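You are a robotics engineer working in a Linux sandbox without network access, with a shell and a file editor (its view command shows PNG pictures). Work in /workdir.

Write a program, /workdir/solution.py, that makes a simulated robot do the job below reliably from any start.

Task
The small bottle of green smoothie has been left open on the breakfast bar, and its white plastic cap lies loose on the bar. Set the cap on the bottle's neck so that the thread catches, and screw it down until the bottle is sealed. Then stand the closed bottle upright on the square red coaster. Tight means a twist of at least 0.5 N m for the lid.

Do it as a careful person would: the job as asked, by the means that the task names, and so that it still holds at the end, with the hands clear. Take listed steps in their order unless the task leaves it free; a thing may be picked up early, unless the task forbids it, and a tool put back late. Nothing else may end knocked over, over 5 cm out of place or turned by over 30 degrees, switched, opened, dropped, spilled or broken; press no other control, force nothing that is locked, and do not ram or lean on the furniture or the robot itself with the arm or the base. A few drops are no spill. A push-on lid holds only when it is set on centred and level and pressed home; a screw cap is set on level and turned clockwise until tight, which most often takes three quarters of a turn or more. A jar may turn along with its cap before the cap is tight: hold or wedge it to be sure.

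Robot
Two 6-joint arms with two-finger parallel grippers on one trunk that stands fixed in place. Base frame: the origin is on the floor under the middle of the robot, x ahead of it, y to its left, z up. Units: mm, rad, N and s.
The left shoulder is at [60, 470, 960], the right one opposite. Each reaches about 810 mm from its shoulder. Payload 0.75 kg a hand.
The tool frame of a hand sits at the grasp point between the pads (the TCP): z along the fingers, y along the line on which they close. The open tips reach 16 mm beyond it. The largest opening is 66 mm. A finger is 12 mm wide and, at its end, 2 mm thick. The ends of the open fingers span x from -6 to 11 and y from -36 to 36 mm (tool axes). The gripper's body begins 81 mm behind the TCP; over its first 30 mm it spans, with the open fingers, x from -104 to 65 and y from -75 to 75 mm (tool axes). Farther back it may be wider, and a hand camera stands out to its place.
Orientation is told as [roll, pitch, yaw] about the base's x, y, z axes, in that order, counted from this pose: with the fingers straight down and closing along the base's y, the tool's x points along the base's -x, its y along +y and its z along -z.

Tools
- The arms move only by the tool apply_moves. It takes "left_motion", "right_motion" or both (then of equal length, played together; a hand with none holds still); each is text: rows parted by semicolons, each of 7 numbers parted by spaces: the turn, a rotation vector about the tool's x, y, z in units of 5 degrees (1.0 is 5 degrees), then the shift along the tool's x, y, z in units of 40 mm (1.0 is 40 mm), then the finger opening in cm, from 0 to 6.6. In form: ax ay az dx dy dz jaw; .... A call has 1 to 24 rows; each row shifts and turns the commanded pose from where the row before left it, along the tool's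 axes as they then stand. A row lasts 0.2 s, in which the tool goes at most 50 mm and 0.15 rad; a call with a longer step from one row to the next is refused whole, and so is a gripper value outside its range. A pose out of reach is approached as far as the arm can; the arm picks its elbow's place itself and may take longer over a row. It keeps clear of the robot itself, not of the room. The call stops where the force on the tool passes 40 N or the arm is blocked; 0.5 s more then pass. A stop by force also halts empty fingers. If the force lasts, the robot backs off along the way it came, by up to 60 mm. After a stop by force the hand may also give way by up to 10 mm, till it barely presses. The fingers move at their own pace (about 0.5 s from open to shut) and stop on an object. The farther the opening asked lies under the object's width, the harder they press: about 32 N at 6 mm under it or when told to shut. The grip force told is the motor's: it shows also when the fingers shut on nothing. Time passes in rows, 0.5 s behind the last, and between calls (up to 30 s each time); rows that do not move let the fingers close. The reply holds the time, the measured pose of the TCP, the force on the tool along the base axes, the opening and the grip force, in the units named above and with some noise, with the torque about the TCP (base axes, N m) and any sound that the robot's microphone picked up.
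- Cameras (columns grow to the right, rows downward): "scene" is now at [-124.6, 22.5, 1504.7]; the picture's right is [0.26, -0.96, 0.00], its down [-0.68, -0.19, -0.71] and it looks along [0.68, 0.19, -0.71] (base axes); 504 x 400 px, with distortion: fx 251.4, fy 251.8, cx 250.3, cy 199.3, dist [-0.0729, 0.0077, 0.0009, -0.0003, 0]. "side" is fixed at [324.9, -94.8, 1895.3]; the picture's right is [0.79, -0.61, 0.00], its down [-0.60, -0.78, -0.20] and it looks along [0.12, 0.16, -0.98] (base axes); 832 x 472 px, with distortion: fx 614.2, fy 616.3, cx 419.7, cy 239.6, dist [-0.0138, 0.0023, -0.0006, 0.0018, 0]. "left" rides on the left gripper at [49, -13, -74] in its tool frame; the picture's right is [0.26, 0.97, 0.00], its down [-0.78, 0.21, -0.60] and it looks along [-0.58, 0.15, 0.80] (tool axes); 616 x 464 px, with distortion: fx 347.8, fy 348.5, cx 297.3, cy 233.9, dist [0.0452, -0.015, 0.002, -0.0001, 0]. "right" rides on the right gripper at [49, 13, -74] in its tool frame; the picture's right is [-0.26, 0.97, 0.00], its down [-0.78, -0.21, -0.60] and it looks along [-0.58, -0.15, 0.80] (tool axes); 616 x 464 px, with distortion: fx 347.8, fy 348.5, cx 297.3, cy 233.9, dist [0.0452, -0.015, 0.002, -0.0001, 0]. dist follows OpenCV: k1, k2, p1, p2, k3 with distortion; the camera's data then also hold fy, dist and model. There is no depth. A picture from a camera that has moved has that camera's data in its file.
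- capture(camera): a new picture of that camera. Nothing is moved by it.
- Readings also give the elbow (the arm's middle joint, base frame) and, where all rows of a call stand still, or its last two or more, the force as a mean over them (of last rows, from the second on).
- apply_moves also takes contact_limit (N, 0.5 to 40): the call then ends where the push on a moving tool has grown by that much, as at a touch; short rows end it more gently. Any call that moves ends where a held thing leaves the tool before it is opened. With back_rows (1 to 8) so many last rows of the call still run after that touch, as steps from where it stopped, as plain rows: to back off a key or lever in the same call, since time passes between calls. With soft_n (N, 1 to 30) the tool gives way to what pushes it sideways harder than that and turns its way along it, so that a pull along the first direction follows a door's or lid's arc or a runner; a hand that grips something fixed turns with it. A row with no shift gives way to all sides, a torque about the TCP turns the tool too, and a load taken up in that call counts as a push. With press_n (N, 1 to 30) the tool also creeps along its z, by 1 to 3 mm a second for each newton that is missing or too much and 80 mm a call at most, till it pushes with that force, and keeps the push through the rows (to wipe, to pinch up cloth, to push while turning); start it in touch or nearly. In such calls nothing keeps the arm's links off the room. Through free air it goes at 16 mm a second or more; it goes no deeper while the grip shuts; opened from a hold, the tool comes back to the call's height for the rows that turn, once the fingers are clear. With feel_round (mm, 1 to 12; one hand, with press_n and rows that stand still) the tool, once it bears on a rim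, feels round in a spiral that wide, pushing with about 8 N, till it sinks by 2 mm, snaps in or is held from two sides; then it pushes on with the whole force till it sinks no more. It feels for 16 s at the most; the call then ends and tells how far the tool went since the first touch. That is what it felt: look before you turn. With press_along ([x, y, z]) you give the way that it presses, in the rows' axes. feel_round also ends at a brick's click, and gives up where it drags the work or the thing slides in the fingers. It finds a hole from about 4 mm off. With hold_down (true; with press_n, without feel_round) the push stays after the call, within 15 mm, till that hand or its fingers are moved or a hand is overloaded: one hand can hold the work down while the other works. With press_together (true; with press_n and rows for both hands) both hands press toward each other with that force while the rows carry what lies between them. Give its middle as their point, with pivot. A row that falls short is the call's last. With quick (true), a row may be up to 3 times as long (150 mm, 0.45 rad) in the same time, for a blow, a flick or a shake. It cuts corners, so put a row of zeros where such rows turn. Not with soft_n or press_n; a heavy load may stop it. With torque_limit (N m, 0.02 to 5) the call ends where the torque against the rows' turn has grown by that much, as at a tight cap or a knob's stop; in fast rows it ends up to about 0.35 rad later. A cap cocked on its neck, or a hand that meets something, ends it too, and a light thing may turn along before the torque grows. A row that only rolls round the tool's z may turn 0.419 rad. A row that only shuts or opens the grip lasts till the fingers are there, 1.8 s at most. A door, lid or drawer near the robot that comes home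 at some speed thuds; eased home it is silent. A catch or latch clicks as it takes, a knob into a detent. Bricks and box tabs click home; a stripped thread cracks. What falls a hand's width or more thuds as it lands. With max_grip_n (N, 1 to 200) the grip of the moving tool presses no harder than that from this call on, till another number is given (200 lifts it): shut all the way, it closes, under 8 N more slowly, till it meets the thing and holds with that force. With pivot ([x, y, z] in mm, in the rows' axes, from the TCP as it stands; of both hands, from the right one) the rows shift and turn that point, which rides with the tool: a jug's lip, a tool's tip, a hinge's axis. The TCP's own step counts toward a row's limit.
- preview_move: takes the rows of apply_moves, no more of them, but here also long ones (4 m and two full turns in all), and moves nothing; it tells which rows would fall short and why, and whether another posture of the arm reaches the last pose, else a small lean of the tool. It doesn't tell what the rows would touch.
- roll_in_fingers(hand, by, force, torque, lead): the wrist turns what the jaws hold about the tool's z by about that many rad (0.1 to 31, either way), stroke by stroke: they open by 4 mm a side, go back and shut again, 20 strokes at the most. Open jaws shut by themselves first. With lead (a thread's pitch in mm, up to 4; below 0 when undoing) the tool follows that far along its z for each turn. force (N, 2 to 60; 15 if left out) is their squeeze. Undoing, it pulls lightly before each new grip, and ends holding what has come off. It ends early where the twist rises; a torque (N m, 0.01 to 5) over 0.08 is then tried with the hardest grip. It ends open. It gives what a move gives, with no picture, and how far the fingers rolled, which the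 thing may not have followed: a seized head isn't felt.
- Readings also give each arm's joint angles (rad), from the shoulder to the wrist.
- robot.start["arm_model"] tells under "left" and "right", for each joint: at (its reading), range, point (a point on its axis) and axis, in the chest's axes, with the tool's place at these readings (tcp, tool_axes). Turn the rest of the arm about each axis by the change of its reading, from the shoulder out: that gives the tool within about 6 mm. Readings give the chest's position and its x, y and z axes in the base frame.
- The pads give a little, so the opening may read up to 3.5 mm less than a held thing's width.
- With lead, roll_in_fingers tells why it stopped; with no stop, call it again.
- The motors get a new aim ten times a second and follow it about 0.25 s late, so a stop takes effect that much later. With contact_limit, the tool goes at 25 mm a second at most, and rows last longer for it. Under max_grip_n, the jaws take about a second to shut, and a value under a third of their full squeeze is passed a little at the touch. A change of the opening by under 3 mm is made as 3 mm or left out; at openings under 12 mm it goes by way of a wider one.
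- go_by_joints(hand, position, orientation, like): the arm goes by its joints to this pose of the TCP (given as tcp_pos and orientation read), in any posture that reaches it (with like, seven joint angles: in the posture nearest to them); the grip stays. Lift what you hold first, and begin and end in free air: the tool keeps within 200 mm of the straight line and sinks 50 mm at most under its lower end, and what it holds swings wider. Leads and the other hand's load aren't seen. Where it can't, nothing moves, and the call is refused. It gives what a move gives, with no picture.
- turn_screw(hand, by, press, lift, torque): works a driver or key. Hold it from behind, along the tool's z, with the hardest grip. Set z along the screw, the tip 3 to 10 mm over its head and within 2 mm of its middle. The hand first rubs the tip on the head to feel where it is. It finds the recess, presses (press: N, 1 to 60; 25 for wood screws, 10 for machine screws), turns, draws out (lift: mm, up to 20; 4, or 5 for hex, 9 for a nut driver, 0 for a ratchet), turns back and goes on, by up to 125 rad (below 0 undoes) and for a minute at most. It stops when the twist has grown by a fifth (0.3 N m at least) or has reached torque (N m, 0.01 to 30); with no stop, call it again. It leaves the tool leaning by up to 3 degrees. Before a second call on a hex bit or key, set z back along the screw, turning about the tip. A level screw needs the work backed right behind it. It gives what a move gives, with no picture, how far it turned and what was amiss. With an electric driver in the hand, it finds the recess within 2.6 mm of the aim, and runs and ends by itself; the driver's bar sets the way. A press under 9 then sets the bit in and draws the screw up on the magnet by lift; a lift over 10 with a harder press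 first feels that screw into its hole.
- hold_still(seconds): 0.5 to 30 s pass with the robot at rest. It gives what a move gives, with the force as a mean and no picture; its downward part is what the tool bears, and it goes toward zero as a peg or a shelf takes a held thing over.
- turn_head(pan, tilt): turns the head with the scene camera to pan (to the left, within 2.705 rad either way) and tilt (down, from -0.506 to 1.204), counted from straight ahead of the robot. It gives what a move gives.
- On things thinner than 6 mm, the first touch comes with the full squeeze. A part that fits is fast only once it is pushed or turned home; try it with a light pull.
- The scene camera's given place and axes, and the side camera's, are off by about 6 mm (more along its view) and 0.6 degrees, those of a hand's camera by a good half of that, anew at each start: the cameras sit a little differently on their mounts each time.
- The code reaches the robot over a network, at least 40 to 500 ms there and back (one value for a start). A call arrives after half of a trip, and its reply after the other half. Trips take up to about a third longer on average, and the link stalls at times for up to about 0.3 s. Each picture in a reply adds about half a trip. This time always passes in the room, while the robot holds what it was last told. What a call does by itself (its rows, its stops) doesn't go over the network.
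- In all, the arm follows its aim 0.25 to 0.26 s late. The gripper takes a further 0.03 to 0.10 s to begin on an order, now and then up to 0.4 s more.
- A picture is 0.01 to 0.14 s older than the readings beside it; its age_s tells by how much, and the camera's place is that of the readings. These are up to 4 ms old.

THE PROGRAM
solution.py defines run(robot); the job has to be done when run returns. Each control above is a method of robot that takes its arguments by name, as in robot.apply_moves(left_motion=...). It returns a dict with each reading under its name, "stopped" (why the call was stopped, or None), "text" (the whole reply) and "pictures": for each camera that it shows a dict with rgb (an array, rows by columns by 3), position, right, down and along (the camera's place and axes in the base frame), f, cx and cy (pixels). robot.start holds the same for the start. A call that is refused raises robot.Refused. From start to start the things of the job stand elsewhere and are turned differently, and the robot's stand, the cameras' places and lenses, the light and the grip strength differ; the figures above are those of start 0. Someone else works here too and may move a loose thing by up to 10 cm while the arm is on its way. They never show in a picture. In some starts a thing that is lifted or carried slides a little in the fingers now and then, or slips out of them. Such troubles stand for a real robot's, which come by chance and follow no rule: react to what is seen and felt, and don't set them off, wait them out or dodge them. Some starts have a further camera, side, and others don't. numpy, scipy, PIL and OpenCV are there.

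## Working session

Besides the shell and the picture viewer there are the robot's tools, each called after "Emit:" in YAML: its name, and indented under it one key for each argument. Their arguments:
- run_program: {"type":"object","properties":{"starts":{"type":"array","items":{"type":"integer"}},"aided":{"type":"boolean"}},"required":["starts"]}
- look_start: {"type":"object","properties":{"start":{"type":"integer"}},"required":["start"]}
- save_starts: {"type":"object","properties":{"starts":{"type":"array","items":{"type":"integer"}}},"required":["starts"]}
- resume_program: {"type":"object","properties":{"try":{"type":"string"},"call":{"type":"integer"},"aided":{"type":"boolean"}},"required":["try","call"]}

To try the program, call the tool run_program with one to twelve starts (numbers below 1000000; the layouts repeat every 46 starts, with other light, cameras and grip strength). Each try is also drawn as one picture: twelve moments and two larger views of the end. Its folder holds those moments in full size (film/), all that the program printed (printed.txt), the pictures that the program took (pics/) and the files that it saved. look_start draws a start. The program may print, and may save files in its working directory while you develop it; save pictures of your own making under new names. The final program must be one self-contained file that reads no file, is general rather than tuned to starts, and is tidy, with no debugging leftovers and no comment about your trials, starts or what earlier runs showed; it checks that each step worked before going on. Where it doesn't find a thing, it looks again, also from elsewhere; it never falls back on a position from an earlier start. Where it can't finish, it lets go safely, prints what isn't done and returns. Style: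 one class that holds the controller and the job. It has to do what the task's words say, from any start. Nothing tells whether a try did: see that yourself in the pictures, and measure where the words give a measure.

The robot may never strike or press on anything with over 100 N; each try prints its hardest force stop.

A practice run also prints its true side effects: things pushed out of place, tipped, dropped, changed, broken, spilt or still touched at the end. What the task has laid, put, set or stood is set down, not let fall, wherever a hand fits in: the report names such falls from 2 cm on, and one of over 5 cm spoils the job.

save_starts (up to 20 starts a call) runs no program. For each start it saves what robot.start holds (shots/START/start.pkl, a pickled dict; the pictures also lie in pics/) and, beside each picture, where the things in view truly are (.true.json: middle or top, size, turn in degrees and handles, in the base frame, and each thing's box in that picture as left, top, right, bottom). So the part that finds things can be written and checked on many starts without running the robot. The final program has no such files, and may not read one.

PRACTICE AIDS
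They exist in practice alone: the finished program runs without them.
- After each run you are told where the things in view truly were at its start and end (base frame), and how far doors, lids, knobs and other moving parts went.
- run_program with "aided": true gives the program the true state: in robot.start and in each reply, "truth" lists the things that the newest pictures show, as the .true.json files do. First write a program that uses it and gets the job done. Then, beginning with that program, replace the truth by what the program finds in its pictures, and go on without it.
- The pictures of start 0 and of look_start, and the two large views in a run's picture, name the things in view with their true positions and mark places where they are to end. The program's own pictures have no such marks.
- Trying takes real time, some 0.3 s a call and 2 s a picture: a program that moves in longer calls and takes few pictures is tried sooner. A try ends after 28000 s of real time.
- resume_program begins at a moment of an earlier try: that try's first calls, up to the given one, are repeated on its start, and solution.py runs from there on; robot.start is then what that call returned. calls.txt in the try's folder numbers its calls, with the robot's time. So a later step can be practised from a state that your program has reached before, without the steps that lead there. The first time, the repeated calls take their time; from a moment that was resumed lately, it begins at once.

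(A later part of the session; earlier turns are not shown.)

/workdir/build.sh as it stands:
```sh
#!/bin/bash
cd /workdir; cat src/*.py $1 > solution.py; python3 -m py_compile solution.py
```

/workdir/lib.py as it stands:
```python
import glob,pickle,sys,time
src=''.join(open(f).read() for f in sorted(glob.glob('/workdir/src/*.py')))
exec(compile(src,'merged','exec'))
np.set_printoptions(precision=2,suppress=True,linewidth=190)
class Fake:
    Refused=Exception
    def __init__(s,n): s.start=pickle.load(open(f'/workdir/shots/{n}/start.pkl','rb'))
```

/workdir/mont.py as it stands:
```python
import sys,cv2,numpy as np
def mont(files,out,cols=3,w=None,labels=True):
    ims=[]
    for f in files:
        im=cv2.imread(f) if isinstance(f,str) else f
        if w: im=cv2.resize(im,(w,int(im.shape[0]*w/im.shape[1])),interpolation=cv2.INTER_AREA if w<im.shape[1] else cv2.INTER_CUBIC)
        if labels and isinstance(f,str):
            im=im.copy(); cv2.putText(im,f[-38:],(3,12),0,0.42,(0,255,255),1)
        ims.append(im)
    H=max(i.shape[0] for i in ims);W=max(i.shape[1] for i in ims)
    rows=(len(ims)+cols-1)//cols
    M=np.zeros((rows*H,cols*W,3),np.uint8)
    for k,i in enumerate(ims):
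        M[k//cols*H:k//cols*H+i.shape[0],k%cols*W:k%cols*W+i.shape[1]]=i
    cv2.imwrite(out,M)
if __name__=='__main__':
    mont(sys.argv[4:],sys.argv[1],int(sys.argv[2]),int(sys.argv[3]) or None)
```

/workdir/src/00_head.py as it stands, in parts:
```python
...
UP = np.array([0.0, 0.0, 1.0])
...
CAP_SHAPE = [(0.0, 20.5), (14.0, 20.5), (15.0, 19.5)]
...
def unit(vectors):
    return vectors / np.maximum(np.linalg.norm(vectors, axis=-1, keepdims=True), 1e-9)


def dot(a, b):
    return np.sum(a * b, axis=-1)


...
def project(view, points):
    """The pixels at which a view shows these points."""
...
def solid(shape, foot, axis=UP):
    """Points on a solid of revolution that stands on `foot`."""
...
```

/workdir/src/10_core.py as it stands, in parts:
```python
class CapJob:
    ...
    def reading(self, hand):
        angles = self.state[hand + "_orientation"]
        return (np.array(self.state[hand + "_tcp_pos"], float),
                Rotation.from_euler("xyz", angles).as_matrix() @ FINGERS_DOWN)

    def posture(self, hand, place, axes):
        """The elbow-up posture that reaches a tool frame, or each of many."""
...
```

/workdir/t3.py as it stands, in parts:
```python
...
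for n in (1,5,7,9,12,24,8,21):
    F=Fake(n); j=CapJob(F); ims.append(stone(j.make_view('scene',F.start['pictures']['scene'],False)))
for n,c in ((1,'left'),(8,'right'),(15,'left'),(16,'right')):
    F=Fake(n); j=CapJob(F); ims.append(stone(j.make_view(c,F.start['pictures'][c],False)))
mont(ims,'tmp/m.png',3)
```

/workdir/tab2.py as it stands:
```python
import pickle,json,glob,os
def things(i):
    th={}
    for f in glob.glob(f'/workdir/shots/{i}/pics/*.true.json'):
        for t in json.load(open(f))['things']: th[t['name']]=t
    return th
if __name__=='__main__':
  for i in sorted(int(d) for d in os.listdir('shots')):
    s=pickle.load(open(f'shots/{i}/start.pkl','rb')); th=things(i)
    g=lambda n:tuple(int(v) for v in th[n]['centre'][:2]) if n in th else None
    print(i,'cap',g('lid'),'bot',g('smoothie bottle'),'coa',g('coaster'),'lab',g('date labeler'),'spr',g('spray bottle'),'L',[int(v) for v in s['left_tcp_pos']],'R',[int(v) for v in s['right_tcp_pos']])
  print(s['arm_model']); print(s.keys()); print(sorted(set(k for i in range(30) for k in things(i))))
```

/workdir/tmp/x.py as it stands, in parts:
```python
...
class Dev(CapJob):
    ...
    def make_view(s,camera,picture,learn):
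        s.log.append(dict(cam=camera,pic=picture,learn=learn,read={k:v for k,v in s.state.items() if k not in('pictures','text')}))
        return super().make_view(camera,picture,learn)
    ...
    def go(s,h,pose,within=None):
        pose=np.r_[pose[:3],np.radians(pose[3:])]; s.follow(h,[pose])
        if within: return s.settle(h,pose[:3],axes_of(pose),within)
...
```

View /workdir/runs/008_start0/film.png

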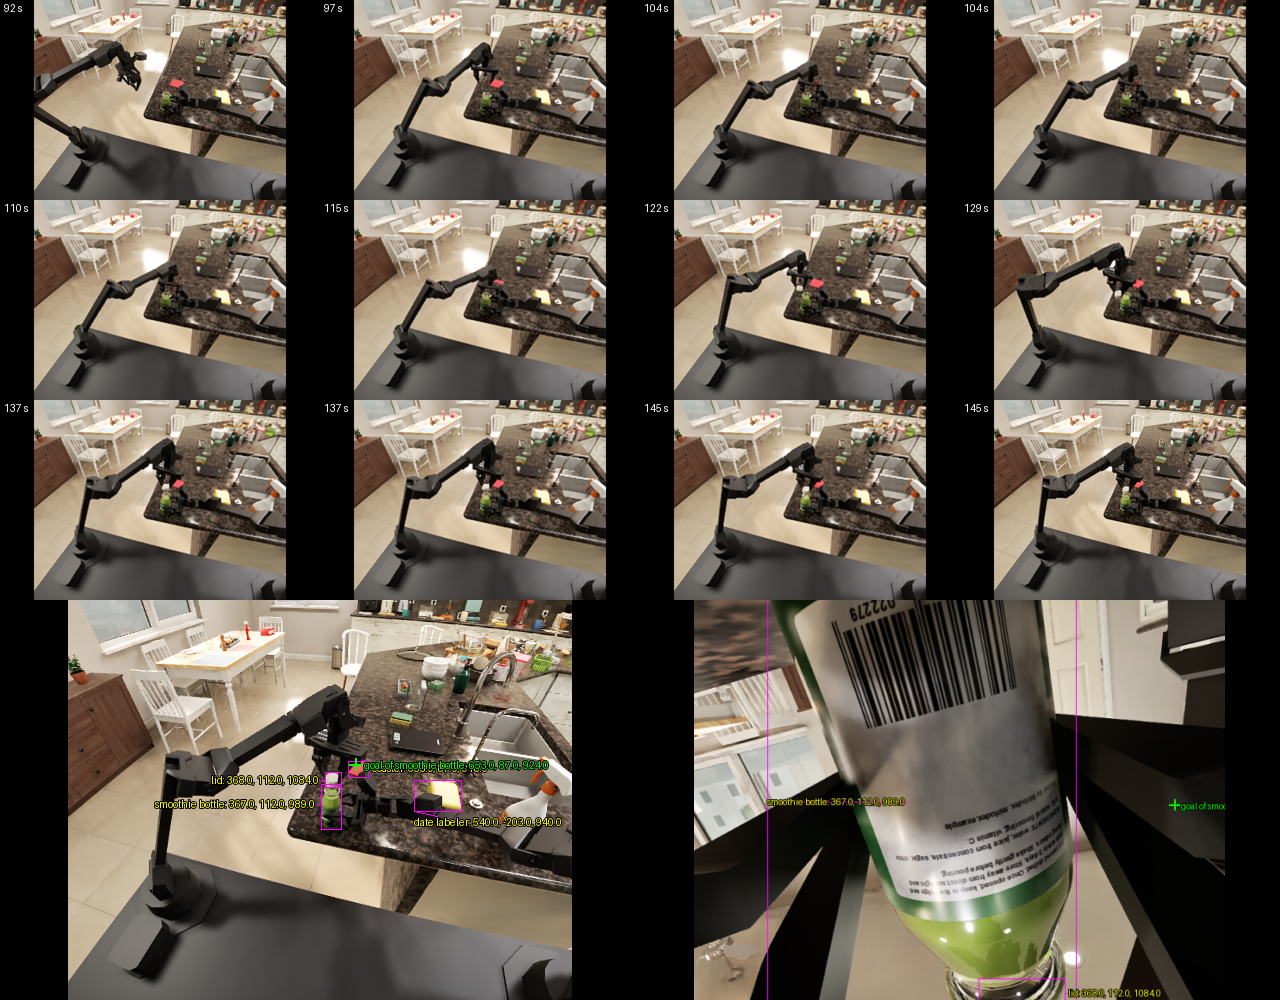

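```bash
cd /workdir; cat > exp.py <<'E'
def run(robot):
    j=Dev(robot); L=[]
    rng=np.random.default_rng(1)
    def rec(tag):
        L.append((tag,j.command['left'],j.reading('left'),np.array(j.state['left_joint angles']),np.array(j.state['left_contact_force']),j.state['time_s']))
    j.go('left',[250,300,1170,0,0,0]); j.go('left',[300,470,1160,0,0,0])
    for k,base in enumerate(([480,520,1080,0,0,0],[580,520,960,0,5,0],[700,560,990,35,78,0])):
        base=np.array(base,float)
        if k==2: j.go('left',[600,560,1020,40,40,0])
        j.go('left',base); rec(k)
        d=np.zeros(6)
        for n in range(14):
            step=rng.normal(size=6)*[1,1,1,.25,.25,.25]*rng.choice([2,4,7])-0.15*d
            for m in range(3):
                d=d+step; j.go('left',base+d); rec(k)
    pickle.dump(L,open('fr.pkl','wb'))
E
cat dev.py exp.py > tmp/x.py; ./build.sh tmp/x.py
```

```text
(no output)
```

Emit:
run_program:
  starts: [0,2,3]

```text
start 0: the program ran to its end; ended at 179 s after 132 calls; force stops 0; side effects: none; picture: runs/012_start0/film.png
truly, at the start (base frame, mm): smoothie bottle middle [438.0, -52.0, 989.0], turned -144.0 degrees; coaster middle [653.0, 87.0, 918.0], turned -14.0 degrees; spray bottle trigger middle [452.0, -382.0, 1140.0], turned to -0.0 degrees (shut 0.0, open 20.0); lid middle [480.0, 110.0, 922.0], turned 180.0 degrees; print button middle [505.0, -177.0, 951.0], slid to -0.0 (shut 0.0, open 2.0); spray bottle middle [420.0, -400.0, 1050.0], turned -150.0 degrees; date labeler middle [540.0, -203.0, 940.0], turned 180.0 degrees; disposer button middle [560.0, -340.0, 928.0], slid to -0.0 (shut 0.0, open 5.0)
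truly, at the end (base frame, mm): smoothie bottle middle [438.0, -52.0, 989.0], turned -144.0 degrees; coaster middle [653.0, 87.0, 918.0], turned -14.0 degrees; spray bottle trigger middle [452.0, -382.0, 1140.0], turned to -0.0 degrees (shut 0.0, open 20.0); print button middle [505.0, -177.0, 951.0], slid to -0.0 (shut 0.0, open 2.0); spray bottle middle [420.0, -400.0, 1050.0], turned -150.0 degrees; date labeler middle [540.0, -203.0, 940.0], turned 180.0 degrees; lid middle [480.0, 110.0, 922.0], turned 180.0 degrees; disposer button middle [560.0, -340.0, 928.0], slid to -0.0 (shut 0.0, open 5.0)
truly, parts that move: spray bottle trigger turns from 0 (shut) to 20 (open) degrees: -0 at the start, -0 to -0 on the way, -0 at the end; print button slides from 0 (shut) to 2 (open) mm: -0 at the start, -0 to -0 on the way, -0 at the end; disposer button slides from 0 (shut) to 5 (open) mm: -0 at the start, -0 to -0 on the way, -0 at the end

start 2: the program ran to its end; ended at 183 s after 132 calls; force stops 0; side effects: none; picture: runs/012_start2/film.png
truly, at the start (base frame, mm): smoothie bottle middle [529.0, -86.0, 989.0], turned -158.0 degrees; coaster middle [596.0, 26.0, 918.0], turned -116.0 degrees; print button middle [455.0, -227.0, 951.0], slid to -0.0 (shut 0.0, open 2.0); spray bottle trigger middle [402.0, -432.0, 1140.0], turned to -0.0 degrees (shut 0.0, open 20.0); lid middle [430.0, 60.0, 922.0], turned 180.0 degrees; date labeler middle [490.0, -253.0, 940.0], turned 180.0 degrees; spray bottle middle [370.0, -450.0, 1050.0], turned -150.0 degrees; disposer button middle [510.0, -390.0, 928.0], slid to -0.0 (shut 0.0, open 5.0)
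truly, at the end (base frame, mm): smoothie bottle middle [529.0, -86.0, 989.0], turned -158.0 degrees; coaster middle [596.0, 26.0, 918.0], turned -116.0 degrees; print button middle [455.0, -227.0, 951.0], slid to -0.0 (shut 0.0, open 2.0); spray bottle trigger middle [402.0, -432.0, 1140.0], turned to -0.0 degrees (shut 0.0, open 20.0); lid middle [430.0, 60.0, 922.0], turned 180.0 degrees; date labeler middle [490.0, -253.0, 940.0], turned 180.0 degrees; spray bottle middle [370.0, -450.0, 1050.0], turned -150.0 degrees; disposer button middle [510.0, -390.0, 928.0], slid to -0.0 (shut 0.0, open 5.0)
truly, parts that move: print button slides from 0 (shut) to 2 (open) mm: -0 at the start, -0 to -0 on the way, -0 at the end; spray bottle trigger turns from 0 (shut) to 20 (open) degrees: -0 at the start, -0 to -0 on the way, -0 at the end; disposer button slides from 0 (shut) to 5 (open) mm: -0 at the start, -0 to -0 on the way, -0 at the end

start 3: the program ran to its end; ended at 194 s after 132 calls; force stops 0; side effects: none; picture: runs/012_start3/film.png
truly, at the start (base frame, mm): smoothie bottle middle [555.0, -140.0, 989.0], turned 25.0 degrees; coaster middle [666.0, -84.0, 918.0], turned 147.0 degrees; print button middle [455.0, -327.0, 951.0], slid to -0.0 (shut 0.0, open 2.0); lid middle [430.0, -40.0, 922.0], turned 180.0 degrees; spray bottle trigger middle [402.0, -532.0, 1140.0], turned to -0.0 degrees (shut 0.0, open 20.0); date labeler middle [490.0, -353.0, 940.0], turned 180.0 degrees; spray bottle middle [370.0, -550.0, 1050.0], turned -150.0 degrees; disposer button middle [510.0, -490.0, 928.0], slid to -0.0 (shut 0.0, open 5.0)
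truly, at the end (base frame, mm): smoothie bottle middle [555.0, -140.0, 989.0], turned 25.0 degrees; coaster middle [666.0, -84.0, 918.0], turned 147.0 degrees; print button middle [455.0, -327.0, 951.0], slid to -0.0 (shut 0.0, open 2.0); lid middle [430.0, -40.0, 922.0], turned 180.0 degrees; spray bottle trigger middle [402.0, -532.0, 1140.0], turned to -0.0 degrees (shut 0.0, open 20.0); date labeler middle [490.0, -353.0, 940.0], turned 180.0 degrees; spray bottle middle [370.0, -550.0, 1050.0], turned -150.0 degrees; disposer button middle [510.0, -490.0, 928.0], slid to -0.0 (shut 0.0, open 5.0)
truly, parts that move: print button slides from 0 (shut) to 2 (open) mm: -0 at the start, -0 to -0 on the way, -0 at the end; spray bottle trigger turns from 0 (shut) to 20 (open) degrees: -0 at the start, -0 to -0 on the way, -0 at the end; disposer button slides from 0 (shut) to 5 (open) mm: -0 at the start, -0 to -0 on the way, -0 at the end
```

```bash
cd /workdir; cat > fr.py <<'E'
from lib import *
import matplotlib
E
python3 -c "import matplotlib; print(matplotlib.__version__)"; cat > fr.py <<'E'
from lib import *
j=CapJob(Fake(0))
def angles(h,p,R):
    a=j.posture(h,p,R); s=j.shoulder[h]
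    up=unit(a.elbow-s); out=np.cross(a.hinge,UP)
    q1=np.arctan2(out[1],out[0]); q2=np.arctan2(dot(up,out),up[2]); q3=np.arccos(dot(up,a.forearm))
    return np.array([q1,q2,q3,a.twist,a.bend,a.roll])
ims=[]
for st in (0,2,3):
    L=pickle.load(open(f'runs/012_start{st}/fr.pkl','rb'))
    C=np.array([angles('left',*l[1]) for l in L]); Q=np.array([angles('left',*l[2]) for l in L]); J=np.array([l[3] for l in L])[:,[0,1,3,4,5,6]]
    T=np.array([l[0] for l in L]); E=np.degrees(C-Q); dQ=np.degrees(np.diff(Q,axis=0,prepend=Q[:1])); dC=np.degrees(np.diff(C,axis=0,prepend=C[:1]))
    print('start',st, 'read-vs-joints',np.degrees(np.std(np.abs(Q)-np.abs(J),axis=0)))
    for k in range(3):
        m=(T==k); m[np.argmax(m)]=False
        print(' post',k,np.degrees(Q[m].mean(0)))
        for a in range(6):
            p=m&(dQ[:,a]>0.15); n=m&(dQ[:,a]<-0.15); z=m&~p&~n
            print('   j%d  + %.2f±%.2f (%d)  - %.2f±%.2f (%d)  still %.2f..%.2f (%d)'%(a,E[p,a].mean(),E[p,a].std(),p.sum(),E[n,a].mean(),E[n,a].std(),n.sum(),E[z,a].min() if z.any() else 0,E[z,a].max() if z.any() else 0,z.sum()))
    if st!=3:
      for a in range(6):
        im=np.full((260,640,3),255,np.uint8)
        for k in range(3):
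            m=T==k; c=np.degrees(C[m,a]-C[m,a].mean()); q=np.degrees(Q[m,a]-C[m,a].mean()); x=np.arange(m.sum())*4.8+k*213
            sc=120/max(np.abs(c).max(),np.abs(q).max())
            for y,col in((c,(0,0,255)),(q,(255,0,0))): cv2.polylines(im,[np.c_[x,130-y*sc].astype(np.int32)],False,col,1)
            cv2.putText(im,'j%d ±%.1f'%(a,120/sc),(k*213,12),0,.4,(0,0,0))
        ims.append(im)
from mont import mont
mont(ims,'tmp/m.png',3)
E
python3 fr.py 2>&1 | grep -v Warn
```

```text
start 0 read-vs-joints [0.04 0.05 0.08 0.08 0.08 0.11]
 post 0 [  7.14  28.38  51.57  -0.93 102.88   4.93]
   j0  + -0.57±0.08 (19)  - -0.85±0.09 (14)  still -0.86..-0.42 (9)
   j1  + 0.37±0.10 (9)  - -1.80±0.21 (18)  still -1.64..0.21 (15)
   j2  + 0.10±0.26 (20)  - -0.94±0.24 (14)  still -1.11..0.15 (8)
   j3  + 1.24±0.08 (7)  - 1.15±0.09 (10)  still 0.84..1.42 (25)
   j4  + 0.30±0.23 (16)  - -0.18±0.19 (24)  still -0.27..0.09 (2)
   j5  + -0.13±0.15 (18)  - -0.50±0.19 (22)  still -0.64..-0.54 (2)
 post 1 [ 5.62 45.44 53.08 -1.69 79.16  4.54]
   j0  + -0.13±0.04 (10)  - -0.44±0.09 (11)  still -0.60..-0.09 (21)
   j1  + 0.19±0.20 (9)  - -2.23±0.10 (18)  still -2.43..-0.08 (15)
   j2  + 0.23±0.17 (18)  - -0.86±0.31 (23)  still -0.27..-0.27 (1)
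   j3  + 1.24±0.17 (10)  - 1.08±0.13 (7)  still 0.94..1.47 (25)
   j4  + 0.14±0.27 (24)  - -0.26±0.17 (17)  still -0.39..-0.39 (1)
   j5  + -0.18±0.11 (15)  - -0.54±0.24 (23)  still -0.54..-0.37 (4)
 post 2 [  -1.67   43.41   76.79  102.95   35.57 -119.62]
   j0  + 0.16±0.10 (8)  - -0.20±0.08 (12)  still -0.45..0.23 (22)
   j1  + 0.32±0.10 (11)  - -1.98±0.10 (10)  still -1.94..0.45 (21)
   j2  + 0.10±0.16 (18)  - -0.91±0.20 (17)  still -0.81..-0.20 (7)
   j3  + 0.99±0.38 (22)  - 0.83±0.44 (17)  still 0.02..1.19 (3)
   j4  + 0.71±0.14 (19)  - 0.44±0.24 (16)  still 0.16..0.84 (7)
   j5  + 0.29±0.47 (18)  - 0.15±0.37 (22)  still 0.68..1.02 (2)
start 2 read-vs-joints [0.04 0.05 0.08 0.09 0.08 0.11]
 post 0 [  6.45  28.59  50.85   0.11 103.21   4.45]
   j0  + 0.15±0.11 (19)  - -0.16±0.11 (11)  still -0.28..0.29 (12)
   j1  + 0.22±0.21 (8)  - -2.10±0.17 (17)  still -2.16..0.42 (17)
   j2  + 0.92±0.32 (20)  - -0.37±0.36 (15)  still -0.19..1.53 (7)
   j3  + 0.10±0.14 (9)  - 0.13±0.08 (9)  still -0.14..0.25 (24)
   j4  + -0.05±0.29 (17)  - -0.50±0.29 (23)  still -0.64..-0.38 (2)
   j5  + 0.39±0.15 (18)  - -0.06±0.13 (22)  still -0.32..-0.04 (2)
 post 1 [ 5.33 45.5  52.43 -0.62 79.44  4.1 ]
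   j0  + 0.22±0.14 (10)  - -0.19±0.09 (12)  still -0.41..0.31 (20)
   j1  + 0.12±0.39 (9)  - -2.32±0.28 (20)  still -2.62..0.12 (13)
   j2  + 0.90±0.39 (18)  - -0.29±0.52 (22)  still 0.49..0.91 (2)
   j3  + 0.07±0.10 (10)  - 0.02±0.20 (7)  still -0.17..0.33 (25)
   j4  + -0.05±0.30 (22)  - -0.64±0.23 (18)  still -0.46..-0.22 (2)
   j5  + 0.34±0.20 (14)  - -0.19±0.14 (23)  still -0.20..0.59 (5)
 post 2 [  -1.7    43.6    76.35  103.38   36.05 -119.11]
   j0  + 0.13±0.07 (6)  - -0.14±0.10 (13)  still -0.21..0.34 (23)
   j1  + 0.14±0.14 (10)  - -2.16±0.12 (10)  still -2.24..0.29 (22)
   j2  + 0.61±0.24 (18)  - -0.47±0.20 (18)  still -0.86..0.01 (6)
   j3  + 0.70±0.32 (20)  - 0.25±0.29 (15)  still -0.18..0.66 (7)
   j4  + 0.20±0.15 (17)  - -0.10±0.23 (14)  still -0.50..0.66 (11)
   j5  + -0.03±0.40 (17)  - -0.51±0.25 (20)  still -0.54..0.24 (5)
start 3 read-vs-joints [0.04 0.05 0.07 0.08 0.08 0.1 ]
 post 0 [  6.49  28.34  51.16   0.15 103.09   4.53]
   j0  + 0.10±0.09 (18)  - -0.18±0.07 (13)  still -0.27..0.20 (11)
   j1  + 0.27±0.15 (9)  - -1.70±0.23 (18)  still -1.56..0.33 (15)
   j2  + 0.43±0.38 (18)  - -0.38±0.31 (15)  still -0.57..0.84 (9)
   j3  + 0.07±0.10 (6)  - 0.04±0.07 (9)  still -0.14..0.22 (27)
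   j4  + 0.07±0.24 (15)  - -0.37±0.27 (23)  still -0.52..-0.01 (4)
   j5  + 0.26±0.15 (18)  - -0.11±0.17 (24)  still 0.00..0.00 (0)
 post 1 [ 5.34 45.3  52.72 -0.55 79.32  4.1 ]
   j0  + 0.13±0.06 (11)  - -0.18±0.08 (14)  still -0.23..0.22 (17)
   j1  + 0.20±0.13 (9)  - -2.08±0.25 (19)  still -2.31..0.05 (14)
   j2  + 0.56±0.43 (18)  - -0.53±0.22 (21)  still -0.33..0.30 (3)
   j3  + 0.04±0.08 (11)  - -0.02±0.10 (7)  still -0.16..0.18 (24)
   j4  + 0.02±0.25 (23)  - -0.47±0.29 (18)  still 0.02..0.02 (1)
   j5  + 0.22±0.13 (14)  - -0.08±0.14 (25)  still -0.03..0.35 (3)
 post 2 [  -1.68   43.43   76.44  103.37   36.01 -119.02]
   j0  + 0.16±0.06 (8)  - -0.16±0.08 (12)  still -0.25..0.19 (22)
   j1  + 0.25±0.09 (11)  - -1.93±0.13 (9)  still -2.12..0.25 (22)
   j2  + 0.37±0.22 (18)  - -0.49±0.19 (18)  still -0.63..0.28 (6)
   j3  + 0.57±0.45 (22)  - 0.46±0.34 (17)  still -0.42..0.40 (3)
   j4  + 0.30±0.25 (16)  - -0.05±0.19 (16)  still -0.21..0.46 (10)
   j5  + -0.27±0.46 (19)  - -0.46±0.38 (21)  still -0.57..0.25 (2)Traceback (most recent call last):
  File "<string>", line 1, in <module>
    import matplotlib; print(matplotlib.__version__)
    ^^^^^^^^^^^^^^^^^
ModuleNotFoundError: No module named 'matplotlib'
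```

View /workdir/tmp/m.png

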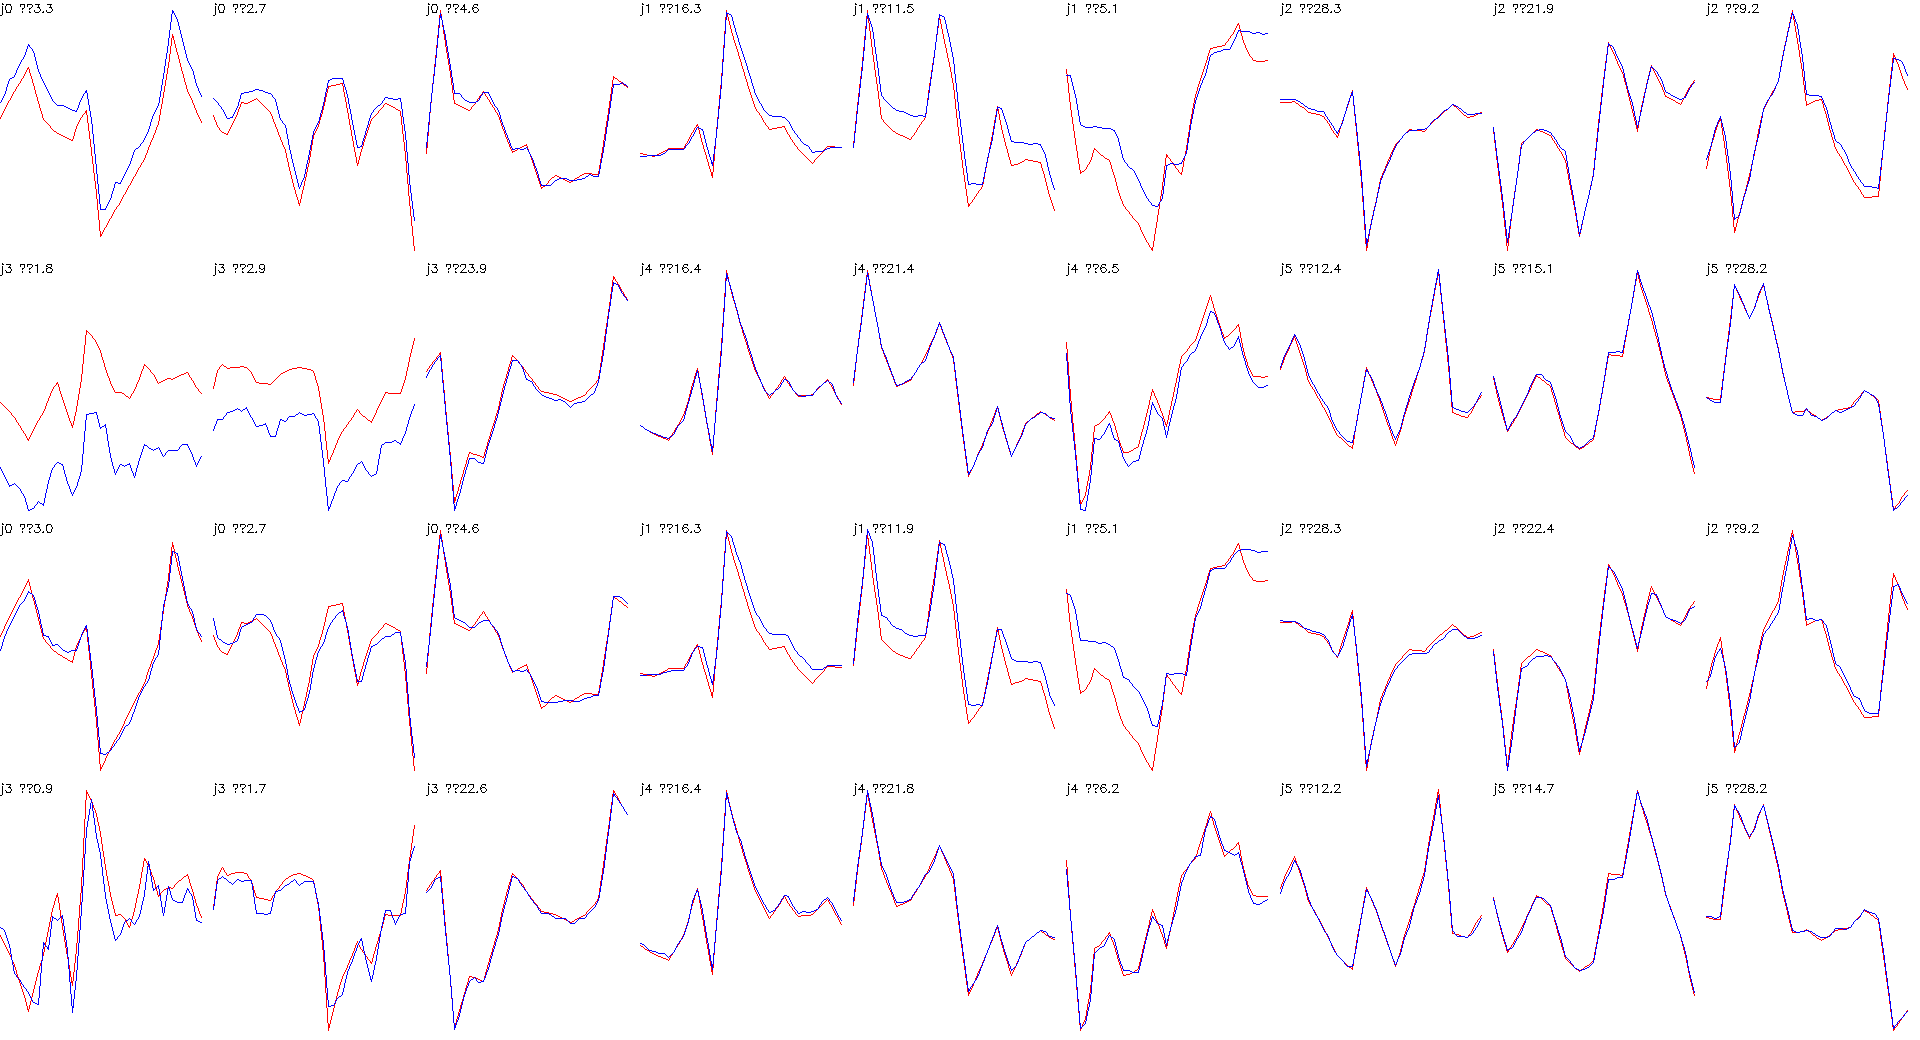

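```bash
cd /workdir; cp -r src tmp/src_old; cat shots/7/pics/000_left.true.json | head -c 900; echo; cat > t4.py <<'E'
from lib import *
from mont import mont
import json
ims=[]
for n in range(0,30):
    F=Fake(n)
    for c in ('scene','left','right'):
        T=json.load(open(f'shots/{n}/pics/000_{c}.true.json'))['things']
        for t in T:
            if t['name'] in('lid','disposer button'):
                l,tp,r,b=t['box']; s=max(r-l,b-tp); im=F.start['pictures'][c]['rgb'][...,::-1]
                cr=cv2.getRectSubPix(np.ascontiguousarray(im),(int(2*s),int(2*s)),((l+r)/2,(tp+b)/2)); cr=cv2.resize(cr,(110,110),interpolation=cv2.INTER_CUBIC)
                cv2.putText(cr,f'{n}{c[0]}',(2,10),0,.4,(0,255,255)); ims.append((t['name'],c!='scene',cr))
ims.sort(key=lambda x:x[:2]); mont([i[2] for i in ims],'tmp/m.png',14)
E
python3 t4.py
```

```text
{"time_s": 0.0, "things": [{"name": "smoothie bottle", "centre": [384.0, 19.0, 989.0], "size": [56.0, 56.0, 148.0], "yaw": -114.0, "tilt": 0, "foot_top_z": [915.0, 1063.0], "box": [131, 117, 189, 137]}, {"name": "coaster", "centre": [602.0, -3.0, 918.0], "size": [90.0, 90.0, 6.0], "yaw": 111.0, "tilt": 0, "foot_top_z": [915.0, 921.0], "box": [120, 264, 181, 319]}, {"name": "spray bottle trigger", "centre": [402.0, -332.0, 1140.0], "handles": [[408.0, -328.0, 1135.0]], "moves": "turns", "axis": [-0.5, 0.87, 0.0], "pivot": [398.0, -334.0, 1163.0], "now": -0.0, "shut_open": [0.0, 20.0]}, {"name": "spray bottle", "centre": [370.0, -350.0, 1050.0], "size": [111.0, 58.0, 270.0], "yaw": -150.0, "tilt": 0, "foot_top_z": [915.0, 1185.0]}, {"name": "lid", "centre": [430.0, 160.0, 922.0], "size": [41.0, 41.0, 15.0], "yaw": -180.0, "tilt": 0, "foot_top_z": [915.0, 930.0], "box": [276, 200, 312, 236]Traceback (most recent call last):
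  File "/workdir/t4.py", line 11, in <module>
    l,tp,r,b=t['box']; s=max(r-l,b-tp); im=F.start['pictures'][c]['rgb'][...,::-1]
             ~^^^^^^^
KeyError: 'box'
```

View /workdir/tmp/m.png

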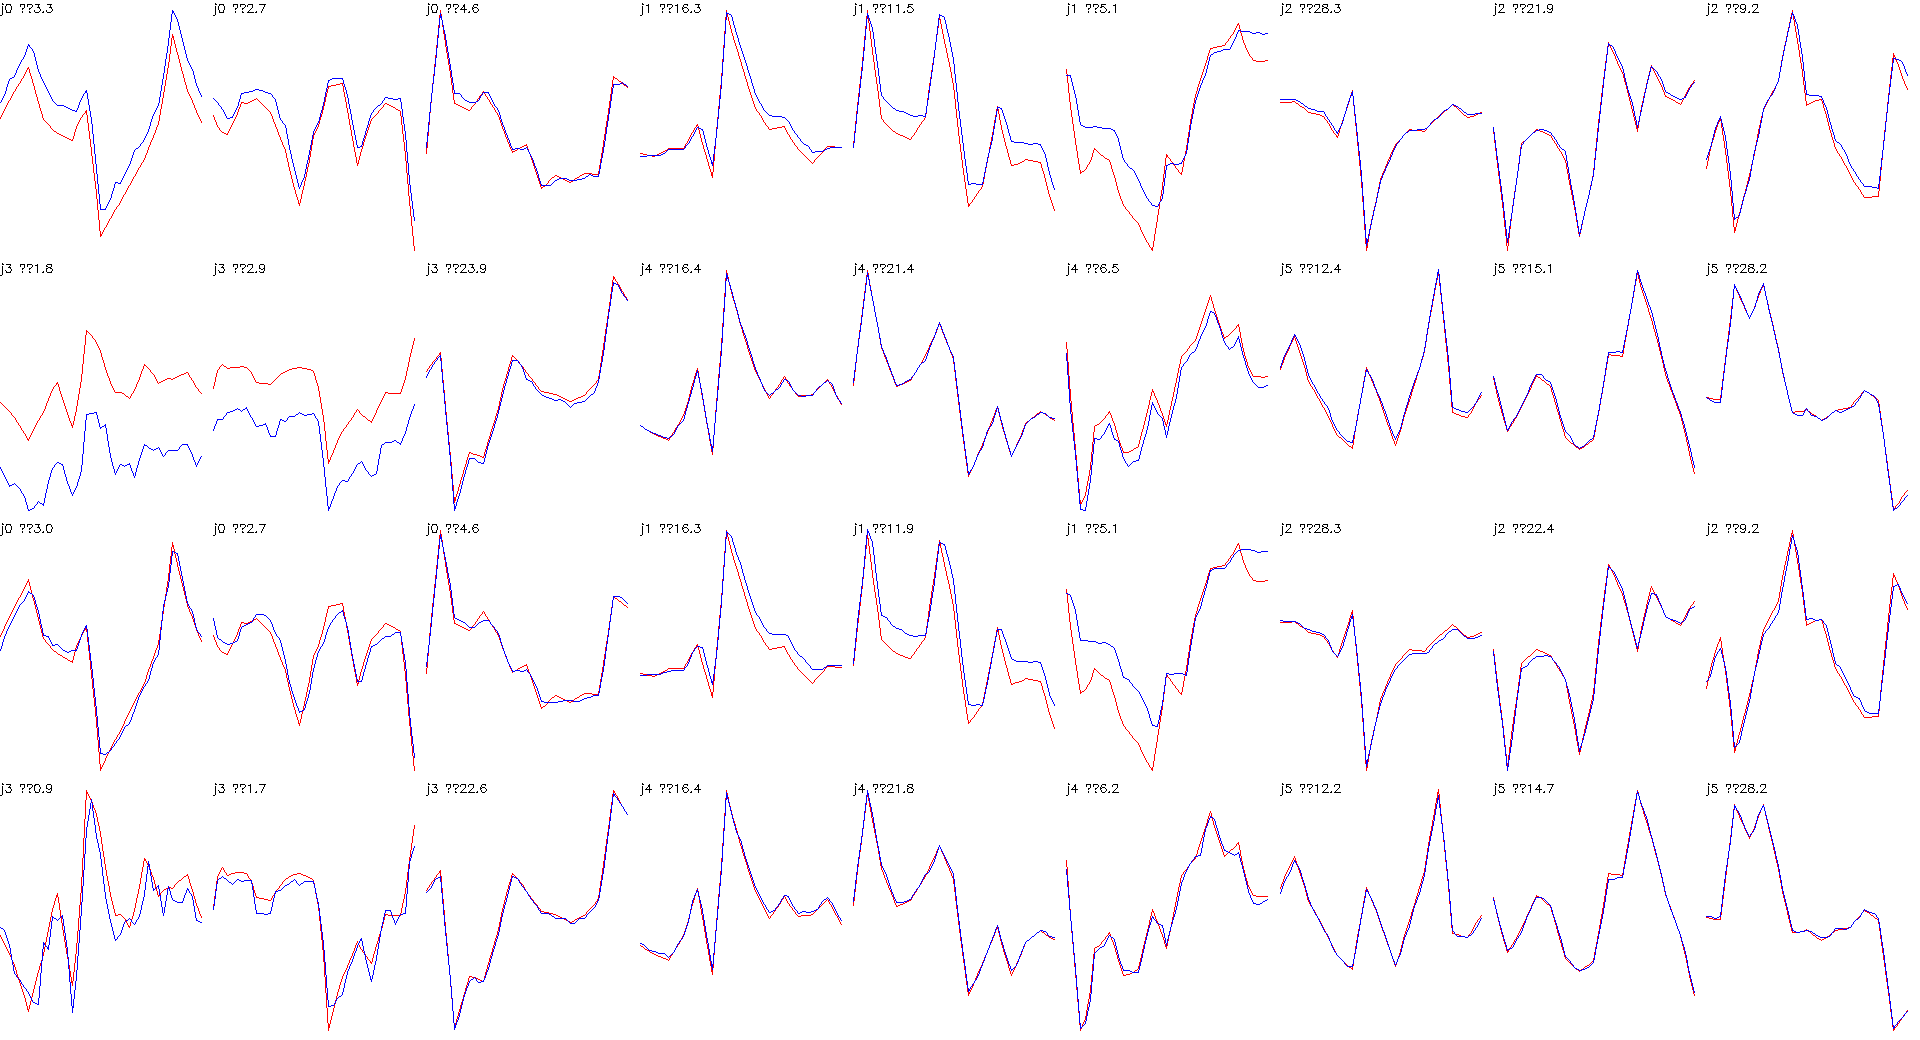

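```bash
cd /workdir; cat > t4.py <<'E'
from lib import *
from mont import mont
import json
from tab2 import things
ims=[]
for n in range(0,30):
    F=Fake(n); j=CapJob(F); th=things(n)
    for c in ('scene','left','right'):
        T=json.load(open(f'shots/{n}/pics/000_{c}.true.json'))['things']
        v=j.make_view(c,F.start['pictures'][c],False)
        for t in T:
            if t['name'] in('lid','disposer button'):
                if 'box' in t: l,tp,r,b=t['box']
                elif c=='scene' :
                    px=project(v,solid(CAP_SHAPE,np.r_[t['centre'][:2],915])); l,tp=px.min(0); r,b=px.max(0)
                else: continue
                s=max(r-l,b-tp); im=F.start['pictures'][c]['rgb'][...,::-1]
                cr=cv2.getRectSubPix(np.ascontiguousarray(im),(int(2*s),int(2*s)),((l+r)/2,(tp+b)/2)); cr=cv2.resize(cr,(110,110),interpolation=cv2.INTER_CUBIC)
                cv2.putText(cr,f'{n}{c[0]}',(2,10),0,.4,(0,255,255)); ims.append((t['name'],c!='scene',cr))
ims.sort(key=lambda x:x[:2]); mont([i[2] for i in ims],'tmp/m.png',14)
E
python3 t4.py
```

```text
(no output)
```

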